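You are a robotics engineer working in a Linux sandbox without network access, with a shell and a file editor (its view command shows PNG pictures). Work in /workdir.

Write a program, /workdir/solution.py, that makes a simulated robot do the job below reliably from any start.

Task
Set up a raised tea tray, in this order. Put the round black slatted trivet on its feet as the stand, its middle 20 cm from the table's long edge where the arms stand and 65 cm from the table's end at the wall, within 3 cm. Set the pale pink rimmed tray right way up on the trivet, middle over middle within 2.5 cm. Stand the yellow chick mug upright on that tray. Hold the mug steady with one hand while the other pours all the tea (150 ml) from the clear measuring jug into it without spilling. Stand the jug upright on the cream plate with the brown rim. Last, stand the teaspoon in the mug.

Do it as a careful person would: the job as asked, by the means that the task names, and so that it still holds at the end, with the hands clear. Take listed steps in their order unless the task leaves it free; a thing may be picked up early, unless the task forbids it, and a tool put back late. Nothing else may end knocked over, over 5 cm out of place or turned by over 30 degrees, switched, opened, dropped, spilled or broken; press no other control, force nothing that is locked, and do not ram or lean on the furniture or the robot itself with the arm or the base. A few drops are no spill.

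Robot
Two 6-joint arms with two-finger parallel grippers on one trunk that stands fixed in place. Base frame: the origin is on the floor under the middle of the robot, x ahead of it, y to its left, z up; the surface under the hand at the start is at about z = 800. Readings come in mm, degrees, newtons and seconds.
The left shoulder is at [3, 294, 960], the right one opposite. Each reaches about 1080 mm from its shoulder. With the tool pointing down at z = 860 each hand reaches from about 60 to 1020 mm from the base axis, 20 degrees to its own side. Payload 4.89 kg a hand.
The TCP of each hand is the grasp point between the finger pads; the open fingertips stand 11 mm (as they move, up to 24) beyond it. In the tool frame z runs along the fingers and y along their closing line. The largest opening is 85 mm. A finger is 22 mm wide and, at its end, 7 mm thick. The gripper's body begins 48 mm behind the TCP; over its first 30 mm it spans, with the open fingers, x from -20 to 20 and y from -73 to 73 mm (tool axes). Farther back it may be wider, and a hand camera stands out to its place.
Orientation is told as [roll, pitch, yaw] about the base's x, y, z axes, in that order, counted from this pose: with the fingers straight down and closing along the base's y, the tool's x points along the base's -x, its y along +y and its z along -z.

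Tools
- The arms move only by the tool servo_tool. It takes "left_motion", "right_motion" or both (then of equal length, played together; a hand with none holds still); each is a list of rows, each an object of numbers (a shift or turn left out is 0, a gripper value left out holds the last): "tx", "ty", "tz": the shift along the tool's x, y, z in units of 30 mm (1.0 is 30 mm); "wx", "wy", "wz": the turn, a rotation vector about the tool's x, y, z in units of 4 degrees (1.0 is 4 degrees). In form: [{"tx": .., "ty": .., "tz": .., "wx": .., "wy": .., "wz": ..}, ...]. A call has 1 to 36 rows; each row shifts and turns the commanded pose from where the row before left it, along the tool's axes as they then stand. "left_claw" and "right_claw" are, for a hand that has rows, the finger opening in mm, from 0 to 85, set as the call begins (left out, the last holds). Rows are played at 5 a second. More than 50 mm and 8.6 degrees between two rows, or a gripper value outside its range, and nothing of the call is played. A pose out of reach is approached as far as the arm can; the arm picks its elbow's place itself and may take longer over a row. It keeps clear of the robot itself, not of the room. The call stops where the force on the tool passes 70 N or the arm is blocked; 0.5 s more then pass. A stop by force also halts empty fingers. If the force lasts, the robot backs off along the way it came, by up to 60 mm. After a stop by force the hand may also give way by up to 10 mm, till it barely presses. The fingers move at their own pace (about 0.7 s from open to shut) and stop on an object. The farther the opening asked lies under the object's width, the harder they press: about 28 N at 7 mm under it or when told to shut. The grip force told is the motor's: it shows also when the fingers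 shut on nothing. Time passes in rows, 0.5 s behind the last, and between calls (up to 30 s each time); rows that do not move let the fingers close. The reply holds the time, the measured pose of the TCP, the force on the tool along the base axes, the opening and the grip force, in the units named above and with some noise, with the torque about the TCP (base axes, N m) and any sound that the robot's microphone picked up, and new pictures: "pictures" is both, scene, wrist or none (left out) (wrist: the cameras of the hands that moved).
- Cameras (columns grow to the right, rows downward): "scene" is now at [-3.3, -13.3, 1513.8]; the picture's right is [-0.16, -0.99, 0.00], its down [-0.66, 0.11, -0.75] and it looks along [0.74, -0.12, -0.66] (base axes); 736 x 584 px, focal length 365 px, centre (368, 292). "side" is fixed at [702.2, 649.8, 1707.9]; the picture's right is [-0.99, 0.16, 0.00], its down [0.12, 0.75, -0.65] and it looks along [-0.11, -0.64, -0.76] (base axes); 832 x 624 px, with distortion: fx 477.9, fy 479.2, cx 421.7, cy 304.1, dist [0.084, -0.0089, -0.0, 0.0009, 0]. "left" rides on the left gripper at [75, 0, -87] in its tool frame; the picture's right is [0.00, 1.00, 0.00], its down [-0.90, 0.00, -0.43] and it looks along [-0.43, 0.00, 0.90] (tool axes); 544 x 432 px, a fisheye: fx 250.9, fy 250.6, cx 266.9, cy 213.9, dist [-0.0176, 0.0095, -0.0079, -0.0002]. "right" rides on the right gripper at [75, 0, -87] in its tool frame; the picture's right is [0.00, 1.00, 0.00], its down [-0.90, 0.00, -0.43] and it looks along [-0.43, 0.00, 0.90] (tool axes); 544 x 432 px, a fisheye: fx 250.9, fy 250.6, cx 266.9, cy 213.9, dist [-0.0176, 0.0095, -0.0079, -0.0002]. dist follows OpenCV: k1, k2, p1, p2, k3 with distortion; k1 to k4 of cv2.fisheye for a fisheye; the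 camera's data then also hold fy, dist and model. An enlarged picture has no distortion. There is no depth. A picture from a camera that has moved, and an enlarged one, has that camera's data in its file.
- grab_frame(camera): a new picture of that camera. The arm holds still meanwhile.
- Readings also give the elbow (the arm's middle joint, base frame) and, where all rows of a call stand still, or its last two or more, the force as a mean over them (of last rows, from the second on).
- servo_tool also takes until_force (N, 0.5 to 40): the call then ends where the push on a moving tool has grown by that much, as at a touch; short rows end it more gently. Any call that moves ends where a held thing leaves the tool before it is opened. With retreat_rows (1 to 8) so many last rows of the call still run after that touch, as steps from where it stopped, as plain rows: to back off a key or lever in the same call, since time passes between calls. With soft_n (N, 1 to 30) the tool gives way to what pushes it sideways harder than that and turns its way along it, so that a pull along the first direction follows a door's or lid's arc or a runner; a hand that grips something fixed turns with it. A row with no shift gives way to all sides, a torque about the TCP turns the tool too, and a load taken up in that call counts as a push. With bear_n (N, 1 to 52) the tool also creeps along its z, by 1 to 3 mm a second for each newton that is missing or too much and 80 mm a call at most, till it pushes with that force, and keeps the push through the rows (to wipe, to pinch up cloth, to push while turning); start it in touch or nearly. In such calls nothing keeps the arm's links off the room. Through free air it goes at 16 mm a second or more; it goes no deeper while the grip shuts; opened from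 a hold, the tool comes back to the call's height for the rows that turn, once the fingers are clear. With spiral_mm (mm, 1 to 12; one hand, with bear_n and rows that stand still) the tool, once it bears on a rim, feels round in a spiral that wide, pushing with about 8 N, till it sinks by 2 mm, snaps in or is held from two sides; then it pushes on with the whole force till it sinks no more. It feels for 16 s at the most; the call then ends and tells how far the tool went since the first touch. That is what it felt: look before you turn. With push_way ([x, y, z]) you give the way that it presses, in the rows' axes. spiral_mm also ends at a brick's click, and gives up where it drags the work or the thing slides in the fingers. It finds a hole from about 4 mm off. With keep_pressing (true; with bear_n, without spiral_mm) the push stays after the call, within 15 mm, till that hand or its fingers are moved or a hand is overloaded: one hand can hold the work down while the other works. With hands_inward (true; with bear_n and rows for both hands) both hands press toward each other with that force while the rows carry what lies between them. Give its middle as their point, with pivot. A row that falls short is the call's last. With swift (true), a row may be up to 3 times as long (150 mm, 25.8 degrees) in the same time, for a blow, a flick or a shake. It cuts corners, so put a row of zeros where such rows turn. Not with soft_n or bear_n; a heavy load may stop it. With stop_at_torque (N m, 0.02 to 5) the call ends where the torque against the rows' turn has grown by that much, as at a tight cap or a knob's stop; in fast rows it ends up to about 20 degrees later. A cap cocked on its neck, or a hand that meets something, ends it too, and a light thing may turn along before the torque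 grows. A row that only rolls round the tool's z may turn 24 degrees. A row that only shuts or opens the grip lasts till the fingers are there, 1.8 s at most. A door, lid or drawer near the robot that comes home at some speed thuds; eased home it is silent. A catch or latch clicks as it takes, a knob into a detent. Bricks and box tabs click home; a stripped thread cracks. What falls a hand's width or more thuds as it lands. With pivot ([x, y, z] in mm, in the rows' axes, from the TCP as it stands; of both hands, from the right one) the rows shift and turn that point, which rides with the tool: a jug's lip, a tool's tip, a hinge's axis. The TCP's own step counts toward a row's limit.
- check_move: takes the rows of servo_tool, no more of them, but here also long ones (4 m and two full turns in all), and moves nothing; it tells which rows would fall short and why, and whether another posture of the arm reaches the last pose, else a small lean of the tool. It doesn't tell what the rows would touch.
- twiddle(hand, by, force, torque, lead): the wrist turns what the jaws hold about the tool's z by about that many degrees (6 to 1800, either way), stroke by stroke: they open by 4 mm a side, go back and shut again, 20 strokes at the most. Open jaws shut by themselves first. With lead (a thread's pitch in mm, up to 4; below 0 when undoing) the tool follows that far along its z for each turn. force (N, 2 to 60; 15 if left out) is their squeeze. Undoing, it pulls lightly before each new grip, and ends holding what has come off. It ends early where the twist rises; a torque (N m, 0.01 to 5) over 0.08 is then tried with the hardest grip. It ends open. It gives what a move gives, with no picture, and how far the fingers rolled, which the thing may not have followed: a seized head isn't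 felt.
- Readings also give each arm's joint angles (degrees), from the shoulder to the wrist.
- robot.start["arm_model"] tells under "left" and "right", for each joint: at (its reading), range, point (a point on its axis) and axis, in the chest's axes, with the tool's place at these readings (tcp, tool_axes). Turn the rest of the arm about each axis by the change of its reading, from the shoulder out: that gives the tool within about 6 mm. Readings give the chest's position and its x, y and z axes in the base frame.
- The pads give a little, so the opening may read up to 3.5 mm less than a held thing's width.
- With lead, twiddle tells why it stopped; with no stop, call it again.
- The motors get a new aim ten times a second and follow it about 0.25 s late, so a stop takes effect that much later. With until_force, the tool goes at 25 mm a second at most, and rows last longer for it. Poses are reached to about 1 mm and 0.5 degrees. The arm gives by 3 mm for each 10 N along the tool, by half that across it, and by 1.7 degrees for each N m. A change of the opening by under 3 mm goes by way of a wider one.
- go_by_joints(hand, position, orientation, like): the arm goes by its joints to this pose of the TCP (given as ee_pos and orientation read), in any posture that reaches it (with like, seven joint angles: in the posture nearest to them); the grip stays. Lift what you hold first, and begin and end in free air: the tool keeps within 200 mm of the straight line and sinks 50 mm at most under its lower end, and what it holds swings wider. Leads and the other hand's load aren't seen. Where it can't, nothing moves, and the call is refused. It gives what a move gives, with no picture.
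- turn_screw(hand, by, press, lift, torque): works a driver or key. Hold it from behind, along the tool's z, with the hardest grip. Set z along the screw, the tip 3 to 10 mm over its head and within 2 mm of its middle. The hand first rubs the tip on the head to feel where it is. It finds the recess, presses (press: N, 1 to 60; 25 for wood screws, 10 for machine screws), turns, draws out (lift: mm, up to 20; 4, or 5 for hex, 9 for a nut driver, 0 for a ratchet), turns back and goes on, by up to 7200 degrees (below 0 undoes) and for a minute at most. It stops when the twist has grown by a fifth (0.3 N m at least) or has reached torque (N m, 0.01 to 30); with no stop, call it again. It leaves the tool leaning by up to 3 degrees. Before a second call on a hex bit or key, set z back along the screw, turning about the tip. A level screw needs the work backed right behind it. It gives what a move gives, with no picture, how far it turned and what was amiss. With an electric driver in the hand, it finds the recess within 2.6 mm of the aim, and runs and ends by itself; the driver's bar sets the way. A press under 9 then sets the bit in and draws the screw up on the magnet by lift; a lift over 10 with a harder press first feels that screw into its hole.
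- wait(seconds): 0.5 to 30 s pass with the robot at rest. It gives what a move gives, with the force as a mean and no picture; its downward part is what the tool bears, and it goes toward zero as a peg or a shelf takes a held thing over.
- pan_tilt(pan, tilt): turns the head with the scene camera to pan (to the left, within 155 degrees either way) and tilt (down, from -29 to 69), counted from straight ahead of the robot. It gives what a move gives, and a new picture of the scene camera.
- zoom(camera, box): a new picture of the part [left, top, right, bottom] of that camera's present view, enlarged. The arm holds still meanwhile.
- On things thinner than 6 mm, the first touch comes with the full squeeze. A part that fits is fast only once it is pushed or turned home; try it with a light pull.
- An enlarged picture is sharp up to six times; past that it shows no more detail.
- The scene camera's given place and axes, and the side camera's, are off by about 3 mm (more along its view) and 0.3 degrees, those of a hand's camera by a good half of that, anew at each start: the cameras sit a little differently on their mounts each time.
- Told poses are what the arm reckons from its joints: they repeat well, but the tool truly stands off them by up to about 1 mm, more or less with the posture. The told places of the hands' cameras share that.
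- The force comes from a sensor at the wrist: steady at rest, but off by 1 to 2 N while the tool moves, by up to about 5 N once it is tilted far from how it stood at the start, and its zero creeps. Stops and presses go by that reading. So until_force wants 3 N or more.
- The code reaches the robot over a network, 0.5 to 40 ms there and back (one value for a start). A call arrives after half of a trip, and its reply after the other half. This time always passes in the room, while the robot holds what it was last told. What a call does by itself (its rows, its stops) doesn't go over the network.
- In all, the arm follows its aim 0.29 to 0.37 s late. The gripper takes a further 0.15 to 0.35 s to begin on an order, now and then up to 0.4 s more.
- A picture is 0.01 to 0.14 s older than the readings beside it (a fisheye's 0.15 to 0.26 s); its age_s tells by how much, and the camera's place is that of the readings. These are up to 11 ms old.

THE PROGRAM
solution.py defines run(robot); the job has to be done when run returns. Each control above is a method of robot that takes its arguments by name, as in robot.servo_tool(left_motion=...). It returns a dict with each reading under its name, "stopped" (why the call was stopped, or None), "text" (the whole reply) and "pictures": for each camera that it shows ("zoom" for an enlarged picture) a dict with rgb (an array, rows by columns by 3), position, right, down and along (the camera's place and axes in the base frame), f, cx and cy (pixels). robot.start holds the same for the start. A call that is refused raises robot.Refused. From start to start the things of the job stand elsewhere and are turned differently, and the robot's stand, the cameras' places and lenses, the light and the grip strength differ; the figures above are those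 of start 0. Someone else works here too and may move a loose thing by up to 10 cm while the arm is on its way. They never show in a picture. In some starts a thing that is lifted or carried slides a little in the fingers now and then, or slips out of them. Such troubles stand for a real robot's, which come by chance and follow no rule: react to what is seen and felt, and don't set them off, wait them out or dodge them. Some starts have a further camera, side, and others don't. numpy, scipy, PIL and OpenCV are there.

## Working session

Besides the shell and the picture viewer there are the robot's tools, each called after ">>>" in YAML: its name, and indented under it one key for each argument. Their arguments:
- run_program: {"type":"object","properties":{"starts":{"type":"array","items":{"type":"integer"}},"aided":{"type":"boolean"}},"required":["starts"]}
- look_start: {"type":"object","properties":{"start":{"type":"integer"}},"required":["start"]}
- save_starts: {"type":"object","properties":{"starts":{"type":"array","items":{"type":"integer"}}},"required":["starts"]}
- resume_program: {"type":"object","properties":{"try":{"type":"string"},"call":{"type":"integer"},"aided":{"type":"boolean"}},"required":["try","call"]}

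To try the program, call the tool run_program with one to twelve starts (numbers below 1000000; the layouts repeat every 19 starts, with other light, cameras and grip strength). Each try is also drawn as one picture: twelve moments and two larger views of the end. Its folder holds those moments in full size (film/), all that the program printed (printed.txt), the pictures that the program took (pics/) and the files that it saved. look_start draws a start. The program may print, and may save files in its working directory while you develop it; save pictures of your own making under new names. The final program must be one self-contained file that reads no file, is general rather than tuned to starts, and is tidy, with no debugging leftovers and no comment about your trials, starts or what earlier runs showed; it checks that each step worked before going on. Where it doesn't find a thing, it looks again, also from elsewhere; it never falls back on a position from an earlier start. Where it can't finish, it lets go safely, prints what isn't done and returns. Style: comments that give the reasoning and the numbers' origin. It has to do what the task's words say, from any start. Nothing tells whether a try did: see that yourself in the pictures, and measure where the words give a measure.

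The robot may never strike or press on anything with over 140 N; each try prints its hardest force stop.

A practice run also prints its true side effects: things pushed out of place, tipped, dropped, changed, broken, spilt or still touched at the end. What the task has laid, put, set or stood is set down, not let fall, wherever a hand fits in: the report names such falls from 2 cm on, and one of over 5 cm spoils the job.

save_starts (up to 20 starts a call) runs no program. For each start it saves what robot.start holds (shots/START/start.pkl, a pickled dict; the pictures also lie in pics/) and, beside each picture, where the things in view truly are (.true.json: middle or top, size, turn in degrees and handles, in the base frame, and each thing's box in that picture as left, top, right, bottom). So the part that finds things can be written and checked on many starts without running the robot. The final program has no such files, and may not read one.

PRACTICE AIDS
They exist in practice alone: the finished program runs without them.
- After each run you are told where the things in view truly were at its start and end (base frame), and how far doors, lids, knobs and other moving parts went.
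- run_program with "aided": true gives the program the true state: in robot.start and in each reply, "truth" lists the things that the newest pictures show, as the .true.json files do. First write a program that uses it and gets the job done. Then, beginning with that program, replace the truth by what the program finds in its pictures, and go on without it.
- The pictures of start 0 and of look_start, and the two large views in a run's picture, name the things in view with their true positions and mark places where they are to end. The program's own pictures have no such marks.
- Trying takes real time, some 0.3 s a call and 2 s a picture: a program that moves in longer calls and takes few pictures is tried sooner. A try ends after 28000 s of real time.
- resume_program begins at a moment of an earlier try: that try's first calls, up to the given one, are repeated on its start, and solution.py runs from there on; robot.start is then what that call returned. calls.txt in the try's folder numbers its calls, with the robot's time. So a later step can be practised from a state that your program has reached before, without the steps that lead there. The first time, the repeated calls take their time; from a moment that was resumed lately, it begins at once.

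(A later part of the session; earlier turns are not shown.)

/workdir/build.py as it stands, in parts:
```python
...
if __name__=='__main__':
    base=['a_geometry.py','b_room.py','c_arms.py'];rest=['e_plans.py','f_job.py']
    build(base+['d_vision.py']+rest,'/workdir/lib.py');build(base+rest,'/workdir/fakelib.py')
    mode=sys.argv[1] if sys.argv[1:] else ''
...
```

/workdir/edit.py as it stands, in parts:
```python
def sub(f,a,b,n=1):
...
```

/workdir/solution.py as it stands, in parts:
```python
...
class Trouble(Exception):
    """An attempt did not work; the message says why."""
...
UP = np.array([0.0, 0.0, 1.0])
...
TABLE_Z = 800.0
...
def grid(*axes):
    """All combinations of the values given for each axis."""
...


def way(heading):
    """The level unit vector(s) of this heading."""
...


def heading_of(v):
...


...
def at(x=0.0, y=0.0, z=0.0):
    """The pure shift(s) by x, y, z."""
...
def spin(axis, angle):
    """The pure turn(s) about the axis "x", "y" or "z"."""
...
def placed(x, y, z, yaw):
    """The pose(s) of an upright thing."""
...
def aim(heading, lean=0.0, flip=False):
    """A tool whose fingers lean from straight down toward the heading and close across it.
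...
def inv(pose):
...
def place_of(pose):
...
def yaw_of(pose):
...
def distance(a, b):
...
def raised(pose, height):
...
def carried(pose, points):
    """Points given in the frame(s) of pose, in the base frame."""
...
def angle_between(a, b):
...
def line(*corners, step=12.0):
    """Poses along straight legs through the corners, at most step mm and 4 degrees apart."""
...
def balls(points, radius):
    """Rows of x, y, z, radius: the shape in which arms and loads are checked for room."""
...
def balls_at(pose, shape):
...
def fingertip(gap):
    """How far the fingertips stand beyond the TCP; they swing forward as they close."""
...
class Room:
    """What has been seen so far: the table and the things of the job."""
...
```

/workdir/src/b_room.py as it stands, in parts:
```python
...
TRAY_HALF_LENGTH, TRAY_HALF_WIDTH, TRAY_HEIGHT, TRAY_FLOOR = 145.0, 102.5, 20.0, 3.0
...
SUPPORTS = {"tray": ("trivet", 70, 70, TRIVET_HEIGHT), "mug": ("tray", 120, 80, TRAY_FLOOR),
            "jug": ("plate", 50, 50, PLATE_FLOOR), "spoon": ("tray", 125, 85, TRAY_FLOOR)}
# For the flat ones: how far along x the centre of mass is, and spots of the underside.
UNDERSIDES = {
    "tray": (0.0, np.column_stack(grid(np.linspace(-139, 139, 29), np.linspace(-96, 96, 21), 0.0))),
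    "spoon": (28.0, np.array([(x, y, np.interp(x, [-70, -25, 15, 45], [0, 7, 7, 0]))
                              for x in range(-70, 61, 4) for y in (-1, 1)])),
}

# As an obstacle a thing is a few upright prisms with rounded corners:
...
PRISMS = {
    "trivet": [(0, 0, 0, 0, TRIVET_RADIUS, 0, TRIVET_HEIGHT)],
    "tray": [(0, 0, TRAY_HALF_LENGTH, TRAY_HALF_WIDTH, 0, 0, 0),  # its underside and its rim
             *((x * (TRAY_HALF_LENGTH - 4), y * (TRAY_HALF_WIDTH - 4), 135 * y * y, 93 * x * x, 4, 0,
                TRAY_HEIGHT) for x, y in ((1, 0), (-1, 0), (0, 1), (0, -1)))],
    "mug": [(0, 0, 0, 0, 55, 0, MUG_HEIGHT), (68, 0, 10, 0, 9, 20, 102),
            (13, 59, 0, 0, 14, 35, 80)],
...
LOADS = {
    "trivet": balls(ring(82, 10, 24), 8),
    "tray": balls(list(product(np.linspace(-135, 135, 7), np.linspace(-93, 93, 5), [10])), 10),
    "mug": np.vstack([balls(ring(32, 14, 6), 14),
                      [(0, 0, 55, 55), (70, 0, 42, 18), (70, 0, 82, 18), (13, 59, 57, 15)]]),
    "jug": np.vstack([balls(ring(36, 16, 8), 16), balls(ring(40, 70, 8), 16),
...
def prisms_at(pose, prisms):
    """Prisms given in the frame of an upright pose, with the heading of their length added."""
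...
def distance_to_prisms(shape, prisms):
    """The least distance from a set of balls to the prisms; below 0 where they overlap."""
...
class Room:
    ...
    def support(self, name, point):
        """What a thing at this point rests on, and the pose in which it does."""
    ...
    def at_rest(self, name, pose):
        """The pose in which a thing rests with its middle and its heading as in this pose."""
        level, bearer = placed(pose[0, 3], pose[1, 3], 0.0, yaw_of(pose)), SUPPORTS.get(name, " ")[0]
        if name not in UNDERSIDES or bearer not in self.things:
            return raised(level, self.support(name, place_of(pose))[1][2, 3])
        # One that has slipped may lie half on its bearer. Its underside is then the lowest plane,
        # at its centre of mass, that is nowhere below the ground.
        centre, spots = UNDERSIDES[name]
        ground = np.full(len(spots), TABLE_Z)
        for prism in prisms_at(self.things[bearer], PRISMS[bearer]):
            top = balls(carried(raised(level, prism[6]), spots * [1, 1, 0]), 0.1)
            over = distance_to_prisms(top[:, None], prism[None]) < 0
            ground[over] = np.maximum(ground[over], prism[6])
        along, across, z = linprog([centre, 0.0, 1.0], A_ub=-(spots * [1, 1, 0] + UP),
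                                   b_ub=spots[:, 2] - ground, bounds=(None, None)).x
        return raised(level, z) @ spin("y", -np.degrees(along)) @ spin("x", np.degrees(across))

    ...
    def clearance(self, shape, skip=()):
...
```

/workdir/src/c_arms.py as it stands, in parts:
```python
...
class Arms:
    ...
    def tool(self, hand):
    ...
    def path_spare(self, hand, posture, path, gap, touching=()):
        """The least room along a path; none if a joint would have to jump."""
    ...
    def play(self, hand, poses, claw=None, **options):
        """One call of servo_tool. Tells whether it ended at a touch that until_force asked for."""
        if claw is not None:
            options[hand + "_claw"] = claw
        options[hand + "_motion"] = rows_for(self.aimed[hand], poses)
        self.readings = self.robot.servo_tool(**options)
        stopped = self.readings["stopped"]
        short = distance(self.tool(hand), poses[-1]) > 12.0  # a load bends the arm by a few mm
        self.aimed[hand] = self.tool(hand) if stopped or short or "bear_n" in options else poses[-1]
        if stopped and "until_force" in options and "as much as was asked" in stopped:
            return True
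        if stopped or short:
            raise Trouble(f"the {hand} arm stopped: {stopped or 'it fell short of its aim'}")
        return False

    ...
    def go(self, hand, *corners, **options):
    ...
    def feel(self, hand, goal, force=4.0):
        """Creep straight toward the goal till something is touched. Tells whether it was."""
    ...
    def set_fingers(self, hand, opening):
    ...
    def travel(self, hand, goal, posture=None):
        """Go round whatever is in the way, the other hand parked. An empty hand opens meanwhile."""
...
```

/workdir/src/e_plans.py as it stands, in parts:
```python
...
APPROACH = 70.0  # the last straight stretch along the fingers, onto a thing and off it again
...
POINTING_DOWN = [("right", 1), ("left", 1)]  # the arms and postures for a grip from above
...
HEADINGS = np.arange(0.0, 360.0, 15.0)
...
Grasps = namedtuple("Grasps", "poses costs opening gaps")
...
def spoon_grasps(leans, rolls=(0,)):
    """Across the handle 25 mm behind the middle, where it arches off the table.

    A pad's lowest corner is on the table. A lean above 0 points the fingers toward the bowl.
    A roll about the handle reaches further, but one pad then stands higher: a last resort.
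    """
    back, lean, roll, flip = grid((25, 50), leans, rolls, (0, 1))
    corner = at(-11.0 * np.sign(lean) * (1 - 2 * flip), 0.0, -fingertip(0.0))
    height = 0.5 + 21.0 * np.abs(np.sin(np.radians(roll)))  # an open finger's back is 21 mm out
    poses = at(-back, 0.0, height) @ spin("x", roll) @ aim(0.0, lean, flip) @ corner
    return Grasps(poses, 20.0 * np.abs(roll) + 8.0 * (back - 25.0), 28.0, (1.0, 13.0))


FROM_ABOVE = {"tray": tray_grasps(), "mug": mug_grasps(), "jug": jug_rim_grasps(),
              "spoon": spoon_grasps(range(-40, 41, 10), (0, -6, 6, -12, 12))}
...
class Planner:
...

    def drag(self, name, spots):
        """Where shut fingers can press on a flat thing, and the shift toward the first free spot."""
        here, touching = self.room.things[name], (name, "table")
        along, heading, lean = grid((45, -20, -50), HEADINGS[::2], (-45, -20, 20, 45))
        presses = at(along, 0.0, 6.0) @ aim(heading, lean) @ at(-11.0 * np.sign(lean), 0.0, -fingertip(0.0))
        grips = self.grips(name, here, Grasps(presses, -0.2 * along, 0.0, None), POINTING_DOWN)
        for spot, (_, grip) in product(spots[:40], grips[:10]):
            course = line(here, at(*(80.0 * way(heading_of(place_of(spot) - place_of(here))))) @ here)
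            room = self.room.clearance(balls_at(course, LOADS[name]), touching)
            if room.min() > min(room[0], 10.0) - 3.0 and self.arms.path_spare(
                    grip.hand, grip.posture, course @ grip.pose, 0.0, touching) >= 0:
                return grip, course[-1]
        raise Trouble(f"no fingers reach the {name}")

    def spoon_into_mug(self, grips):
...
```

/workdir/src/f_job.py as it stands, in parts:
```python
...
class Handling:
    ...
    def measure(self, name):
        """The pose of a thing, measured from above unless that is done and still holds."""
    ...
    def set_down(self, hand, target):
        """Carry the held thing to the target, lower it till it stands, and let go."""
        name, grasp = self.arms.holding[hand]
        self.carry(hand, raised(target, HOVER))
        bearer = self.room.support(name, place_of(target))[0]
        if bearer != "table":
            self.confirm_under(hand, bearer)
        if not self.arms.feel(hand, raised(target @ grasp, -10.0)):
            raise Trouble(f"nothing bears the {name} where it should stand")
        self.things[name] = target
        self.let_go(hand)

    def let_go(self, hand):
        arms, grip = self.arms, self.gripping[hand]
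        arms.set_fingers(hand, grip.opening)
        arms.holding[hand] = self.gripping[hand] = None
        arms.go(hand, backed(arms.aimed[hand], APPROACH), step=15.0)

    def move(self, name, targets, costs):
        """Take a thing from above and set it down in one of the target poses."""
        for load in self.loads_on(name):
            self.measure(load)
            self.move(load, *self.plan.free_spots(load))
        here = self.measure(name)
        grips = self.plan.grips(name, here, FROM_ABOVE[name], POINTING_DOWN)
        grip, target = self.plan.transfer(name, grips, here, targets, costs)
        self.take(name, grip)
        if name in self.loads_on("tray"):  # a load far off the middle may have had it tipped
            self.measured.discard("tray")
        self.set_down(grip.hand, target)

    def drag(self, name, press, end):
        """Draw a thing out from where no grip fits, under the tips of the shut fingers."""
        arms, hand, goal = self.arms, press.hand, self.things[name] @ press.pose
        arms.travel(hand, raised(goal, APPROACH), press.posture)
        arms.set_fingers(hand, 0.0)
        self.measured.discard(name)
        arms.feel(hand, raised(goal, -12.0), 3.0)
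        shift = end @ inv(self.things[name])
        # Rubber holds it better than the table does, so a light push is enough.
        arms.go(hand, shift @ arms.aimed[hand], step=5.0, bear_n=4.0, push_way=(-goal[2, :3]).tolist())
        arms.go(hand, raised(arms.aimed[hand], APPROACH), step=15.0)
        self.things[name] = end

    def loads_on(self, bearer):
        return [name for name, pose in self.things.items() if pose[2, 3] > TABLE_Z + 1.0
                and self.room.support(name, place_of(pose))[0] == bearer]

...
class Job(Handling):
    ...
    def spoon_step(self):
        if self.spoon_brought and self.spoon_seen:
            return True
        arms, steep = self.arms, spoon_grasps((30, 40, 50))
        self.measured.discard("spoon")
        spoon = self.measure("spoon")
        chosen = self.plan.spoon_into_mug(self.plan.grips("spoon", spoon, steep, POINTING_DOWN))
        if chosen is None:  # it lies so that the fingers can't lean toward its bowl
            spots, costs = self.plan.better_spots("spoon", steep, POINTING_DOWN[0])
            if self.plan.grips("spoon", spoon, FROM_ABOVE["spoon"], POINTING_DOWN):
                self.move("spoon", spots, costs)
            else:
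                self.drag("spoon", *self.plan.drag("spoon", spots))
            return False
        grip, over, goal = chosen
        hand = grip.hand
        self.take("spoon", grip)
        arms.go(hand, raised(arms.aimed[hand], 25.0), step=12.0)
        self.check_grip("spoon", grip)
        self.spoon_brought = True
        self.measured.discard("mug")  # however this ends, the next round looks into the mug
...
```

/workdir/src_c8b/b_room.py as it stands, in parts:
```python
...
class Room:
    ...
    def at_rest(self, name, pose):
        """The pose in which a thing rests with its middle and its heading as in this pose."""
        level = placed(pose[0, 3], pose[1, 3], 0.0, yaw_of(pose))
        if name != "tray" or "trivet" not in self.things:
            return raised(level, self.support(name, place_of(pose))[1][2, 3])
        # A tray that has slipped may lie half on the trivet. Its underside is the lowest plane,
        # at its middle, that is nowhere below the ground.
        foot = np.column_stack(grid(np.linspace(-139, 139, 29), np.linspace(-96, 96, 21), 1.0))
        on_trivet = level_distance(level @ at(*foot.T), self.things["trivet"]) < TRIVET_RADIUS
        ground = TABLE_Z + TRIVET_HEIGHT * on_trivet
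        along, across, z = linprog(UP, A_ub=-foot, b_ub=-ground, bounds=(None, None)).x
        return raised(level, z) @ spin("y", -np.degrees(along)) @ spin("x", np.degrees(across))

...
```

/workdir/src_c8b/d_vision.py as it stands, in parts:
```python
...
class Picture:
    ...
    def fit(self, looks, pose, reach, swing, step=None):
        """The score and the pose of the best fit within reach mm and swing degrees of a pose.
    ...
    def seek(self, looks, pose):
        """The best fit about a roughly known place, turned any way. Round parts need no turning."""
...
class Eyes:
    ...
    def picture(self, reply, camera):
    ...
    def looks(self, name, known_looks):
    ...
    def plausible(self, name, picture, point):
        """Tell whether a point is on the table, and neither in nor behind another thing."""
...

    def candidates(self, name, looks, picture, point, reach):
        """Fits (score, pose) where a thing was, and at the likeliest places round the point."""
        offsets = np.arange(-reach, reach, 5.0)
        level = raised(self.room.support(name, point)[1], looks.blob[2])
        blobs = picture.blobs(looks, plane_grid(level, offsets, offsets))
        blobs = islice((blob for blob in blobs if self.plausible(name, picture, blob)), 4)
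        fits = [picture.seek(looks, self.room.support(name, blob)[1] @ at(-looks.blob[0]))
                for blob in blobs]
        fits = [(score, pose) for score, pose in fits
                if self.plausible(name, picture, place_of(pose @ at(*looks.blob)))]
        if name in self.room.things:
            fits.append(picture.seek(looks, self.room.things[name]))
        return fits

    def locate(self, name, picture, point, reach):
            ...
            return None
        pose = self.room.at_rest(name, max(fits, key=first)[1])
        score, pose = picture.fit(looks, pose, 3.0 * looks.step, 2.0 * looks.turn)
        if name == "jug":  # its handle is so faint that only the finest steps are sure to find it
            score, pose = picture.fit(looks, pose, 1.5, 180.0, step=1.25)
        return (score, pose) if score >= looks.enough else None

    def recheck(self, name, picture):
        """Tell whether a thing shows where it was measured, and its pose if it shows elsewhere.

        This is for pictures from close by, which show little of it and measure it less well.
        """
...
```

```bash
cd /workdir; cat edit.py; python - <<'E'
from edit import sub
# ---- room
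sub('b_room.py','''# For the flat ones: how far along x the centre of mass is, and spots of the underside.
UNDERSIDES = {
    "tray": (0.0, np.column_stack(grid(np.linspace(-139, 139, 29), np.linspace(-96, 96, 21), 0.0))),
    "spoon": (28.0, np.array([(x, y, np.interp(x, [-70, -25, 15, 45], [0, 7, 7, 0]))
                              for x in range(-70, 61, 4) for y in (-1, 1)])),
}
''','''# For the two flat ones: how far along x the centre of mass is, and spots of the underside.
UNDERSIDES = {
    "tray": (0.0, np.column_stack(grid(np.linspace(-139, 139, 29), np.linspace(-96, 96, 21), 0))),
    "spoon": (28.0, np.array([(x, y, np.interp(x, [-70, -25, 15, 45], [0, 7, 7, 0]))
                              for x, y in product(range(-70, 61, 4), (-1, 1))])),
}
''')
sub('b_room.py','''    "tray": [(0, 0, TRAY_HALF_LENGTH, TRAY_HALF_WIDTH, 0, 0, 0),  # its underside and its rim
             *((x * (TRAY_HALF_LENGTH - 4), y * (TRAY_HALF_WIDTH - 4), 135 * y * y, 93 * x * x, 4, 0,
                TRAY_HEIGHT) for x, y in ((1, 0), (-1, 0), (0, 1), (0, -1)))],
''','''    "tray": [(0, 0, TRAY_HALF_LENGTH, TRAY_HALF_WIDTH, 0, 0, 0),  # its underside and its four walls
             *((side * (TRAY_HALF_LENGTH - 4), 0, 0, 93, 4, 0, TRAY_HEIGHT) for side in (-1, 1)),
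             *((0, side * (TRAY_HALF_WIDTH - 4), 135, 0, 4, 0, TRAY_HEIGHT) for side in (-1, 1))],
''')
sub('b_room.py','''        level, bearer = placed(pose[0, 3], pose[1, 3], 0.0, yaw_of(pose)), SUPPORTS.get(name, " ")[0]
        if name not in UNDERSIDES or bearer not in self.things:
''','''        level = placed(pose[0, 3], pose[1, 3], 0.0, yaw_of(pose))
        if name not in UNDERSIDES or SUPPORTS[name][0] not in self.things:
''')
sub('b_room.py','''        centre, spots = UNDERSIDES[name]
        ground = np.full(len(spots), TABLE_Z)
        for prism in prisms_at(self.things[bearer], PRISMS[bearer]):
            top = balls(carried(raised(level, prism[6]), spots * [1, 1, 0]), 0.1)
            over = distance_to_prisms(top[:, None], prism[None]) < 0
            ground[over] = np.maximum(ground[over], prism[6])
        along, across, z = linprog([centre, 0.0, 1.0], A_ub=-(spots * [1, 1, 0] + UP),
                                   b_ub=spots[:, 2] - ground, bounds=(None, None)).x
''','''        (centre, spots), bearer = UNDERSIDES[name], SUPPORTS[name][0]
        plan, ground = spots * [1, 1, 0], np.full(len(spots), TABLE_Z)
        for prism in prisms_at(self.things[bearer], PRISMS[bearer]):
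            top = prism[6]
            probes = balls(carried(raised(level, top), plan), 0.1)
            over = distance_to_prisms(probes[:, None], prism[None]) < 0
            ground[over] = np.maximum(ground[over], top)
        along, across, z = linprog([centre, 0.0, 1.0], A_ub=-(plan + UP), b_ub=spots[:, 2] - ground,
                                   bounds=(None, None)).x
''')
# ---- vision
sub('d_vision.py','''    def candidates(self, name, looks, picture, point, reach):''','''    def sifted(self, name, looks, picture, fits):
        """Those of the fits (score, pose) that have the thing's blob in a plausible place."""
        return [(score, pose) for score, pose in fits
                if self.plausible(name, picture, place_of(pose @ at(*looks.blob)))]

    def candidates(self, name, looks, picture, point, reach):''')
sub('d_vision.py','''        """Fits (score, pose) where a thing was, and at the likeliest places round the point."""''','''        """Fits where a thing was, and at the likeliest places round the point."""''')
sub('d_vision.py','''        fits = [picture.seek(looks, self.room.support(name, blob)[1] @ at(-looks.blob[0]))
                for blob in blobs]
        fits = [(score, pose) for score, pose in fits
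                if self.plausible(name, picture, place_of(pose @ at(*looks.blob)))]
''','''        poses = [self.room.support(name, blob)[1] @ at(-looks.blob[0]) for blob in blobs]
        fits = self.sifted(name, looks, picture, [picture.seek(looks, pose) for pose in poses])
''')
sub('d_vision.py','''        pose = self.room.at_rest(name, max(fits, key=first)[1])
        score, pose = picture.fit(looks, pose, 3.0 * looks.step, 2.0 * looks.turn)
        if name == "jug":  # its handle is so faint that only the finest steps are sure to find it
            score, pose = picture.fit(looks, pose, 1.5, 180.0, step=1.25)
''','''        pose = self.room.at_rest(name, max(fits, key=first)[1])
        score, pose = picture.fit(looks, pose, 3.0 * looks.step, 2.0 * looks.turn)
        if name == "jug":  # its handle is so faint that only the finest steps are sure to find it
            score, pose = picture.fit(looks, pose, 1.5, 180.0, step=1.25)
        if name == "spoon":  # aslant on the tray's rim it fits badly at first, often end for end
            again = [picture.fit(looks, self.room.at_rest(name, rough @ spin("z", turn)), 24, 12)
                     for (_, rough), turn in product(fits, (0.0, 180.0))]
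            score, pose = max((score, pose), *fits, *self.sifted(name, looks, picture, again),
                              key=first)
''')
# ---- plans
sub('e_plans.py','''    """Across the handle 25 mm behind the middle, where it arches off the table.

    A pad's lowest corner is on the table. A lean above 0 points the fingers toward the bowl.
    A roll about the handle reaches further, but one pad then stands higher: a last resort.
    """''','''    """Across the handle 25 mm behind the middle, where it arches off the table.

    A pad's lowest corner is on the table. A lean above 0 points the fingers toward the bowl.
    A grip nearer the end, or rolled about the handle, gets by more but holds less: a last resort.
    """''')
sub('e_plans.py','''        """Where shut fingers can press on a flat thing, and the shift toward the first free spot."""
        here, touching = self.room.things[name], (name, "table")
        along, heading, lean = grid((45, -20, -50), HEADINGS[::2], (-45, -20, 20, 45))
        presses = at(along, 0.0, 6.0) @ aim(heading, lean) @ at(-11.0 * np.sign(lean), 0.0, -fingertip(0.0))
        grips = self.grips(name, here, Grasps(presses, -0.2 * along, 0.0, None), POINTING_DOWN)
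        for spot, (_, grip) in product(spots[:40], grips[:10]):
            course = line(here, at(*(80.0 * way(heading_of(place_of(spot) - place_of(here))))) @ here)
            room = self.room.clearance(balls_at(course, LOADS[name]), touching)
            if room.min() > min(room[0], 10.0) - 3.0 and self.arms.path_spare(
                    grip.hand, grip.posture, course @ grip.pose, 0.0, touching) >= 0:
                return grip, course[-1]
        raise Trouble(f"no fingers reach the {name}")
''','''        """Where fingers can press on the spoon, and its pose 80 mm on toward one of the spots."""
        spoon, touching = self.room.things["spoon"], ("spoon", "table")
        presses = self.grips("spoon", spoon, spoon_presses(), POINTING_DOWN)
        for spot, (_, press) in product(spots[:40], presses[:10]):
            shift = 80.0 * way(heading_of(place_of(spot) - place_of(spoon)))
            course = line(spoon, at(*shift) @ spoon)
            room = self.room.clearance(balls_at(course, LOADS["spoon"]), touching)
            # It lies close by something, and must not be drawn any closer.
            if room.min() > min(room[0], 10.0) - 3.0 and self.arms.path_spare(
                    press.hand, press.posture, course @ press.pose, 0.0, touching) >= 0:
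                return press, course[-1]
        raise Trouble("no fingers reach the spoon")
''')
sub('e_plans.py','''    def drag(self, name, spots):''','''    def spoon_drag(self, spots):''')
sub('e_plans.py','''FROM_ABOVE = {''','''def spoon_presses():
    """A corner of the shut fingertips in the spoon's bowl, or else on its handle."""
    along, heading, lean = grid((45, -20, -50), HEADINGS[::2], (-45, -20, 20, 45))
    corner = at(-11.0 * np.sign(lean), 0.0, -fingertip(0.0))
    return Grasps(at(along, 0.0, 6.0) @ aim(heading, lean) @ corner, -0.2 * along, 0.0, None)


FROM_ABOVE = {''')
# ---- job
s=open('src/f_job.py').read()
a=s.index("    def drag(self, name, press, end):");b=s.index("    def loads_on(")
open('src/f_job.py','w').write(s[:a]+s[b:])
sub('f_job.py','''                self.drag("spoon", *self.plan.drag("spoon", spots))''','''                self.drag_spoon(*self.plan.spoon_drag(spots))''')
sub('f_job.py','''        self.let_go(hand)
        return False


def run(''','''        self.let_go(hand)
        return False

    def drag_spoon(self, press, end):
        """Draw the spoon out from where no grip fits, under the tips of the shut fingers."""
        arms, hand, spoon = self.arms, press.hand, self.things["spoon"]
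        goal = spoon @ press.pose
        arms.travel(hand, raised(goal, APPROACH), press.posture)
        arms.set_fingers(hand, 0.0)
        try:
            arms.feel(hand, raised(goal, -12.0), 3.0)
            # The pads' rubber holds it better than the table does, so a light push is enough.
            arms.go(hand, end @ inv(spoon) @ arms.aimed[hand], step=5.0, bear_n=4.0,
                    push_way=(-UP @ goal[:3, :3]).tolist())
            self.things["spoon"] = end
        finally:
            arms.go(hand, raised(arms.aimed[hand], APPROACH), step=15.0)


def run(''')
sub('f_job.py','''        self.measured.discard("spoon")
        spoon = self.measure("spoon")''','''        self.measured.discard("spoon")  # each round finds it anew, wherever the last one left it
        spoon = self.measure("spoon")''')
sub('c_arms.py','''        self.aimed[hand] = self.tool(hand) if stopped or short or "bear_n" in options else poses[-1]
''','''        astray = stopped or short or "bear_n" in options
        self.aimed[hand] = self.tool(hand) if astray else poses[-1]
''')
E
python build.py final; python lint.py; wc -l solution.py; python build.py dev; timeout 400 python t49.py | cut -c1-200
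```

```text
def sub(f,a,b,n=1):
    s=open('/workdir/src/'+f).read(); assert s.count(a)>=1,(f,a); assert n==0 or s.count(a)==n,(f,a,s.count(a)); open('/workdir/src/'+f,'w').write(s.replace(a,b))
1761 lines; longest 100 ; dev marks 0
1761 solution.py
start0/p173_right.pkl true [ 100. -102.   19.] yaw 166.0 tilt 11 z [816.0, 857.0] | 0.38 err [-8. -4.  1.] 5 pitch 23 grips 147 steep 10
start0/p182_right.pkl true [ 100. -102.   19.] yaw 166.0 tilt 11 z [816.0, 857.0] | 0.41 err [ 2. -1.  5.] 4 pitch 20 grips 176 steep 6
start0/p240_left.pkl true [-173.  -47.  -10.] yaw -2.0 tilt 176 z [797.0, 819.0]
start0/p242_left.pkl true [-173.  -47.  -10.] yaw -2.0 tilt 176 z [797.0, 819.0]
start1/p180_right.pkl true [ 159. -127.  -11.] yaw -155.0 tilt 5 z [799.0, 815.0]
start1/p182_right.pkl true [ 159. -127.  -11.] yaw -155.0 tilt 5 z [799.0, 815.0] | 0.41 err [12.  6.  0.] 1 pitch -0 grips 92 steep 0
start1/p222_left.pkl true [ 15. -53.  69.] yaw -49.0 tilt 104 z [817.0, 958.0]
start1/p231_left.pkl true [ 15. -53.  69.] yaw -49.0 tilt 104 z [817.0, 958.0]
start1/p597_right.pkl true [ 24. -87.  50.] yaw -68.0 tilt 141 z [818.0, 918.0]
start1/p606_left.pkl true [ 24. -87.  50.] yaw -68.0 tilt 141 z [818.0, 918.0]
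start13/p157_left.pkl true [ 124. -165.  -11.] yaw -126.0 tilt 18 z [796.0, 819.0] | 0.74 err [-1. -5.  0.] 0 pitch -0 grips 192 steep 14
start13/p159_left.pkl true [ 124. -165.  -11.] yaw -126.0 tilt 18 z [796.0, 819.0] | 0.65 err [ 0. -4.  0.] -1 pitch -0 grips 202 steep 14
start17/p169_right.pkl true [  11. -144.   18.] yaw -98.0 tilt 31 z [793.0, 879.0] | 0.49 err [  2.   7. -29.] -2 pitch -0 grips 0 steep 0
start17/p176_right.pkl true [  26. -200.    7.] yaw -109.0 tilt 24 z [792.0, 857.0] | 0.53 err [  1.   1. -18.] -3 pitch -0 grips 96 steep 0
start17/p183_right.pkl true [  26. -200.    7.] yaw -109.0 tilt 24 z [792.0, 857.0] | 0.61 err [  2.   0. -18.] -4 pitch -0 grips 100 steep 0
start17/p222_right.pkl true [ 41. -44.  48.] yaw -119.0 tilt 40 z [815.0, 916.0]
start17/p224_right.pkl true [ 41. -44.  48.] yaw -119.0 tilt 40 z [815.0, 916.0]
start2/p157_right.pkl true [  61. -165.  -11.] yaw -157.0 tilt 18 z [796.0, 819.0] | 0.49 err [1. 1. 0.] -1 pitch -0 grips 0 steep 0
start2/p159_right.pkl true [  61. -165.  -11.] yaw -157.0 tilt 18 z [796.0, 819.0]
start2/p240_left.pkl true [ -39. -103.   17.] yaw -18.0 tilt 11 z [816.0, 853.0]
start2/p249_right.pkl true [ -39. -103.   17.] yaw -18.0 tilt 11 z [816.0, 853.0]
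start2/p346_right.pkl true [  -1. -107.   10.] yaw -14.0 tilt 13 z [817.0, 839.0] | 0.47 err [ 2.  2. -3.] 2 pitch -0 grips 40 steep 12
start2/p348_right.pkl true [  -1. -107.   10.] yaw -14.0 tilt 13 z [817.0, 839.0]
start3/p158_right.pkl true [  20. -160.   19.] yaw 96.0 tilt 10 z [817.0, 857.0] | 0.49 err [-0.  0.  9.] -0 pitch 19 grips 212 steep 14
start3/p167_right.pkl true [  20. -160.   19.] yaw 96.0 tilt 10 z [817.0, 857.0] | 0.59 err [ 2. -8.  0.] -4 pitch -19 grips 227 steep 5
start3/p198_right.pkl true [ -74. -106.   15.] yaw 34.0 tilt 173 z [818.0, 849.0]
start3/p207_right.pkl true [ -74. -106.   15.] yaw 34.0 tilt 173 z [818.0, 849.0] | 0.39 err [ 137. -289.  -26.] 63 pitch -0 grips 110 steep 0
start4/p157_left.pkl true [100. -67.  19.] yaw -137.0 tilt 10 z [817.0, 856.0] | 0.59 err [-3. -0.  3.] -0 pitch -13 grips 70 steep 2
start4/p159_left.pkl true [100. -67.  19.] yaw -137.0 tilt 10 z [817.0, 856.0] | 0.52 err [-7. -1.  1.] 3 pitch 19 grips 100 steep 8
start5/p142_left.pkl true [-62.  53.  63.] yaw -25.0 tilt 55 z [820.0, 942.0]
start5/p151_left.pkl true [-62.  53.  63.] yaw -25.0 tilt 55 z [820.0, 942.0]
start6/p158_left.pkl true [ 90. -24.  19.] yaw -122.0 tilt 13 z [815.0, 858.0]
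start6/p167_right.pkl true [ 90. -24.  19.] yaw -122.0 tilt 13 z [815.0, 858.0]
start7/p173_right.pkl true [ 170. -129.  -11.] yaw -130.0 tilt 0 z [800.0, 814.0] | 0.56 err [-0. -3.  0.] -1 pitch -0 grips 226 steep 0
start7/p175_right.pkl true [ 170. -129.  -11.] yaw -130.0 tilt 0 z [800.0, 814.0] | 0.68 err [-2. -3.  0.] -0 pitch -0 grips 232 steep 0
start7/p214_right.pkl true [ 93. -60.  19.] yaw -133.0 tilt 13 z [816.0, 857.0] | 0.52 err [ 0. -3.  1.] 1 pitch 11 grips 32 steep 5
start7/p223_right.pkl true [ 93. -60.  19.] yaw -133.0 tilt 13 z [816.0, 857.0]
start8/p173_right.pkl true [  97. -149.   19.] yaw 113.0 tilt 11 z [816.0, 857.0] | 0.40 err [ 8. -6. -1.] 7 pitch -20 grips 172 steep 4
start8/p175_right.pkl true [  97. -149.   19.] yaw 113.0 tilt 11 z [816.0, 857.0] | 0.44 err [ 3. -9. -1.] -0 pitch -13 grips 194 steep 9
start9/p206_right.pkl true [ -17. -158.   19.] yaw 39.0 tilt 10 z [817.0, 857.0]
start9/p215_right.pkl true [ -17. -158.   19.] yaw 39.0 tilt 10 z [817.0, 857.0] | 0.67 err [-2. -0. -9.] -2 pitch -0 grips 306 steep 24
start9/p249_left.pkl true [-25. -98.  73.] yaw -77.0 tilt 132 z [834.0, 949.0]
start9/p258_right.pkl true [-25. -98.  73.] yaw -77.0 tilt 132 z [834.0, 949.0]
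```

```bash
cd /workdir; python - <<'E'
from edit import sub
sub('d_vision.py','''            score, pose = max((score, pose), *fits, *self.sifted(name, looks, picture, again),
                              key=first)
''','''            score, pose = max([(score, pose)] + self.sifted(name, looks, picture, again), key=first)
''')
E
python build.py final; python lint.py; cat fk.sh; bash fk.sh 0 19 2>&1 | tail -22
```

```text
1760 lines; longest 100 ; dev marks 0
m=$(( ($1+$2)/2 ))
(timeout 570 python fake.py $1 $m > f1.txt 2>&1 &  timeout 570 python fake.py $m $2 > f2.txt 2>&1; wait); echo ok $(cat f1.txt f2.txt | grep -c "All steps") of $(cat f1.txt f2.txt | grep -c "robot"); cat f1.txt f2.txt | grep -v -E "mover.$|All steps" | uniq -c | grep -A1 -E "Trying|Not done|!!!|Error" | grep -v '^--' | cut -c1-200
ok 19 of 19
```

```bash
cd /workdir; python build.py dev; cat > t57.py <<'E'
import importlib.util,numpy as np,time
def load(p,n):
    s=importlib.util.spec_from_file_location(n,p);m=importlib.util.module_from_spec(s);s.loader.exec_module(m);return m
A,B=load('good_v2.py','a'),load('solution.py','b')
rng=np.random.default_rng(0);worst=[]
for i in range(300):
    tv=A.placed(600,0,800,rng.uniform(0,360));p=A.placed(600+rng.uniform(-250,250),rng.uniform(-250,250),800,rng.uniform(0,360))
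    ra,rb=A.Room(),B.Room();ra.things['trivet']=rb.things['trivet']=tv
    a,b=ra.at_rest('tray',p),rb.at_rest('tray',p)
    worst.append((A.distance(a,b),A.angle_between(a,b)))
print(np.max(worst,0),np.percentile(worst,95,axis=0))
rb.things['tray']=B.placed(600,0,818,90)
t=time.time();print(np.round(rb.at_rest('spoon',B.placed(300,300,0,30)),3),time.time()-t)
E
python t57.py; cat src/z_fault2.py >> solution.py
```

```text
[0.66176471 2.98894525] [0.00000000e+00 1.20741827e-06]
[[ 8.66e-01 -5.00e-01  0.00e+00  3.00e+02]
 [ 5.00e-01  8.66e-01  0.00e+00  3.00e+02]
 [ 0.00e+00  0.00e+00  1.00e+00  8.00e+02]
 [ 0.00e+00  0.00e+00  0.00e+00  1.00e+00]] 0.0013031959533691406
```

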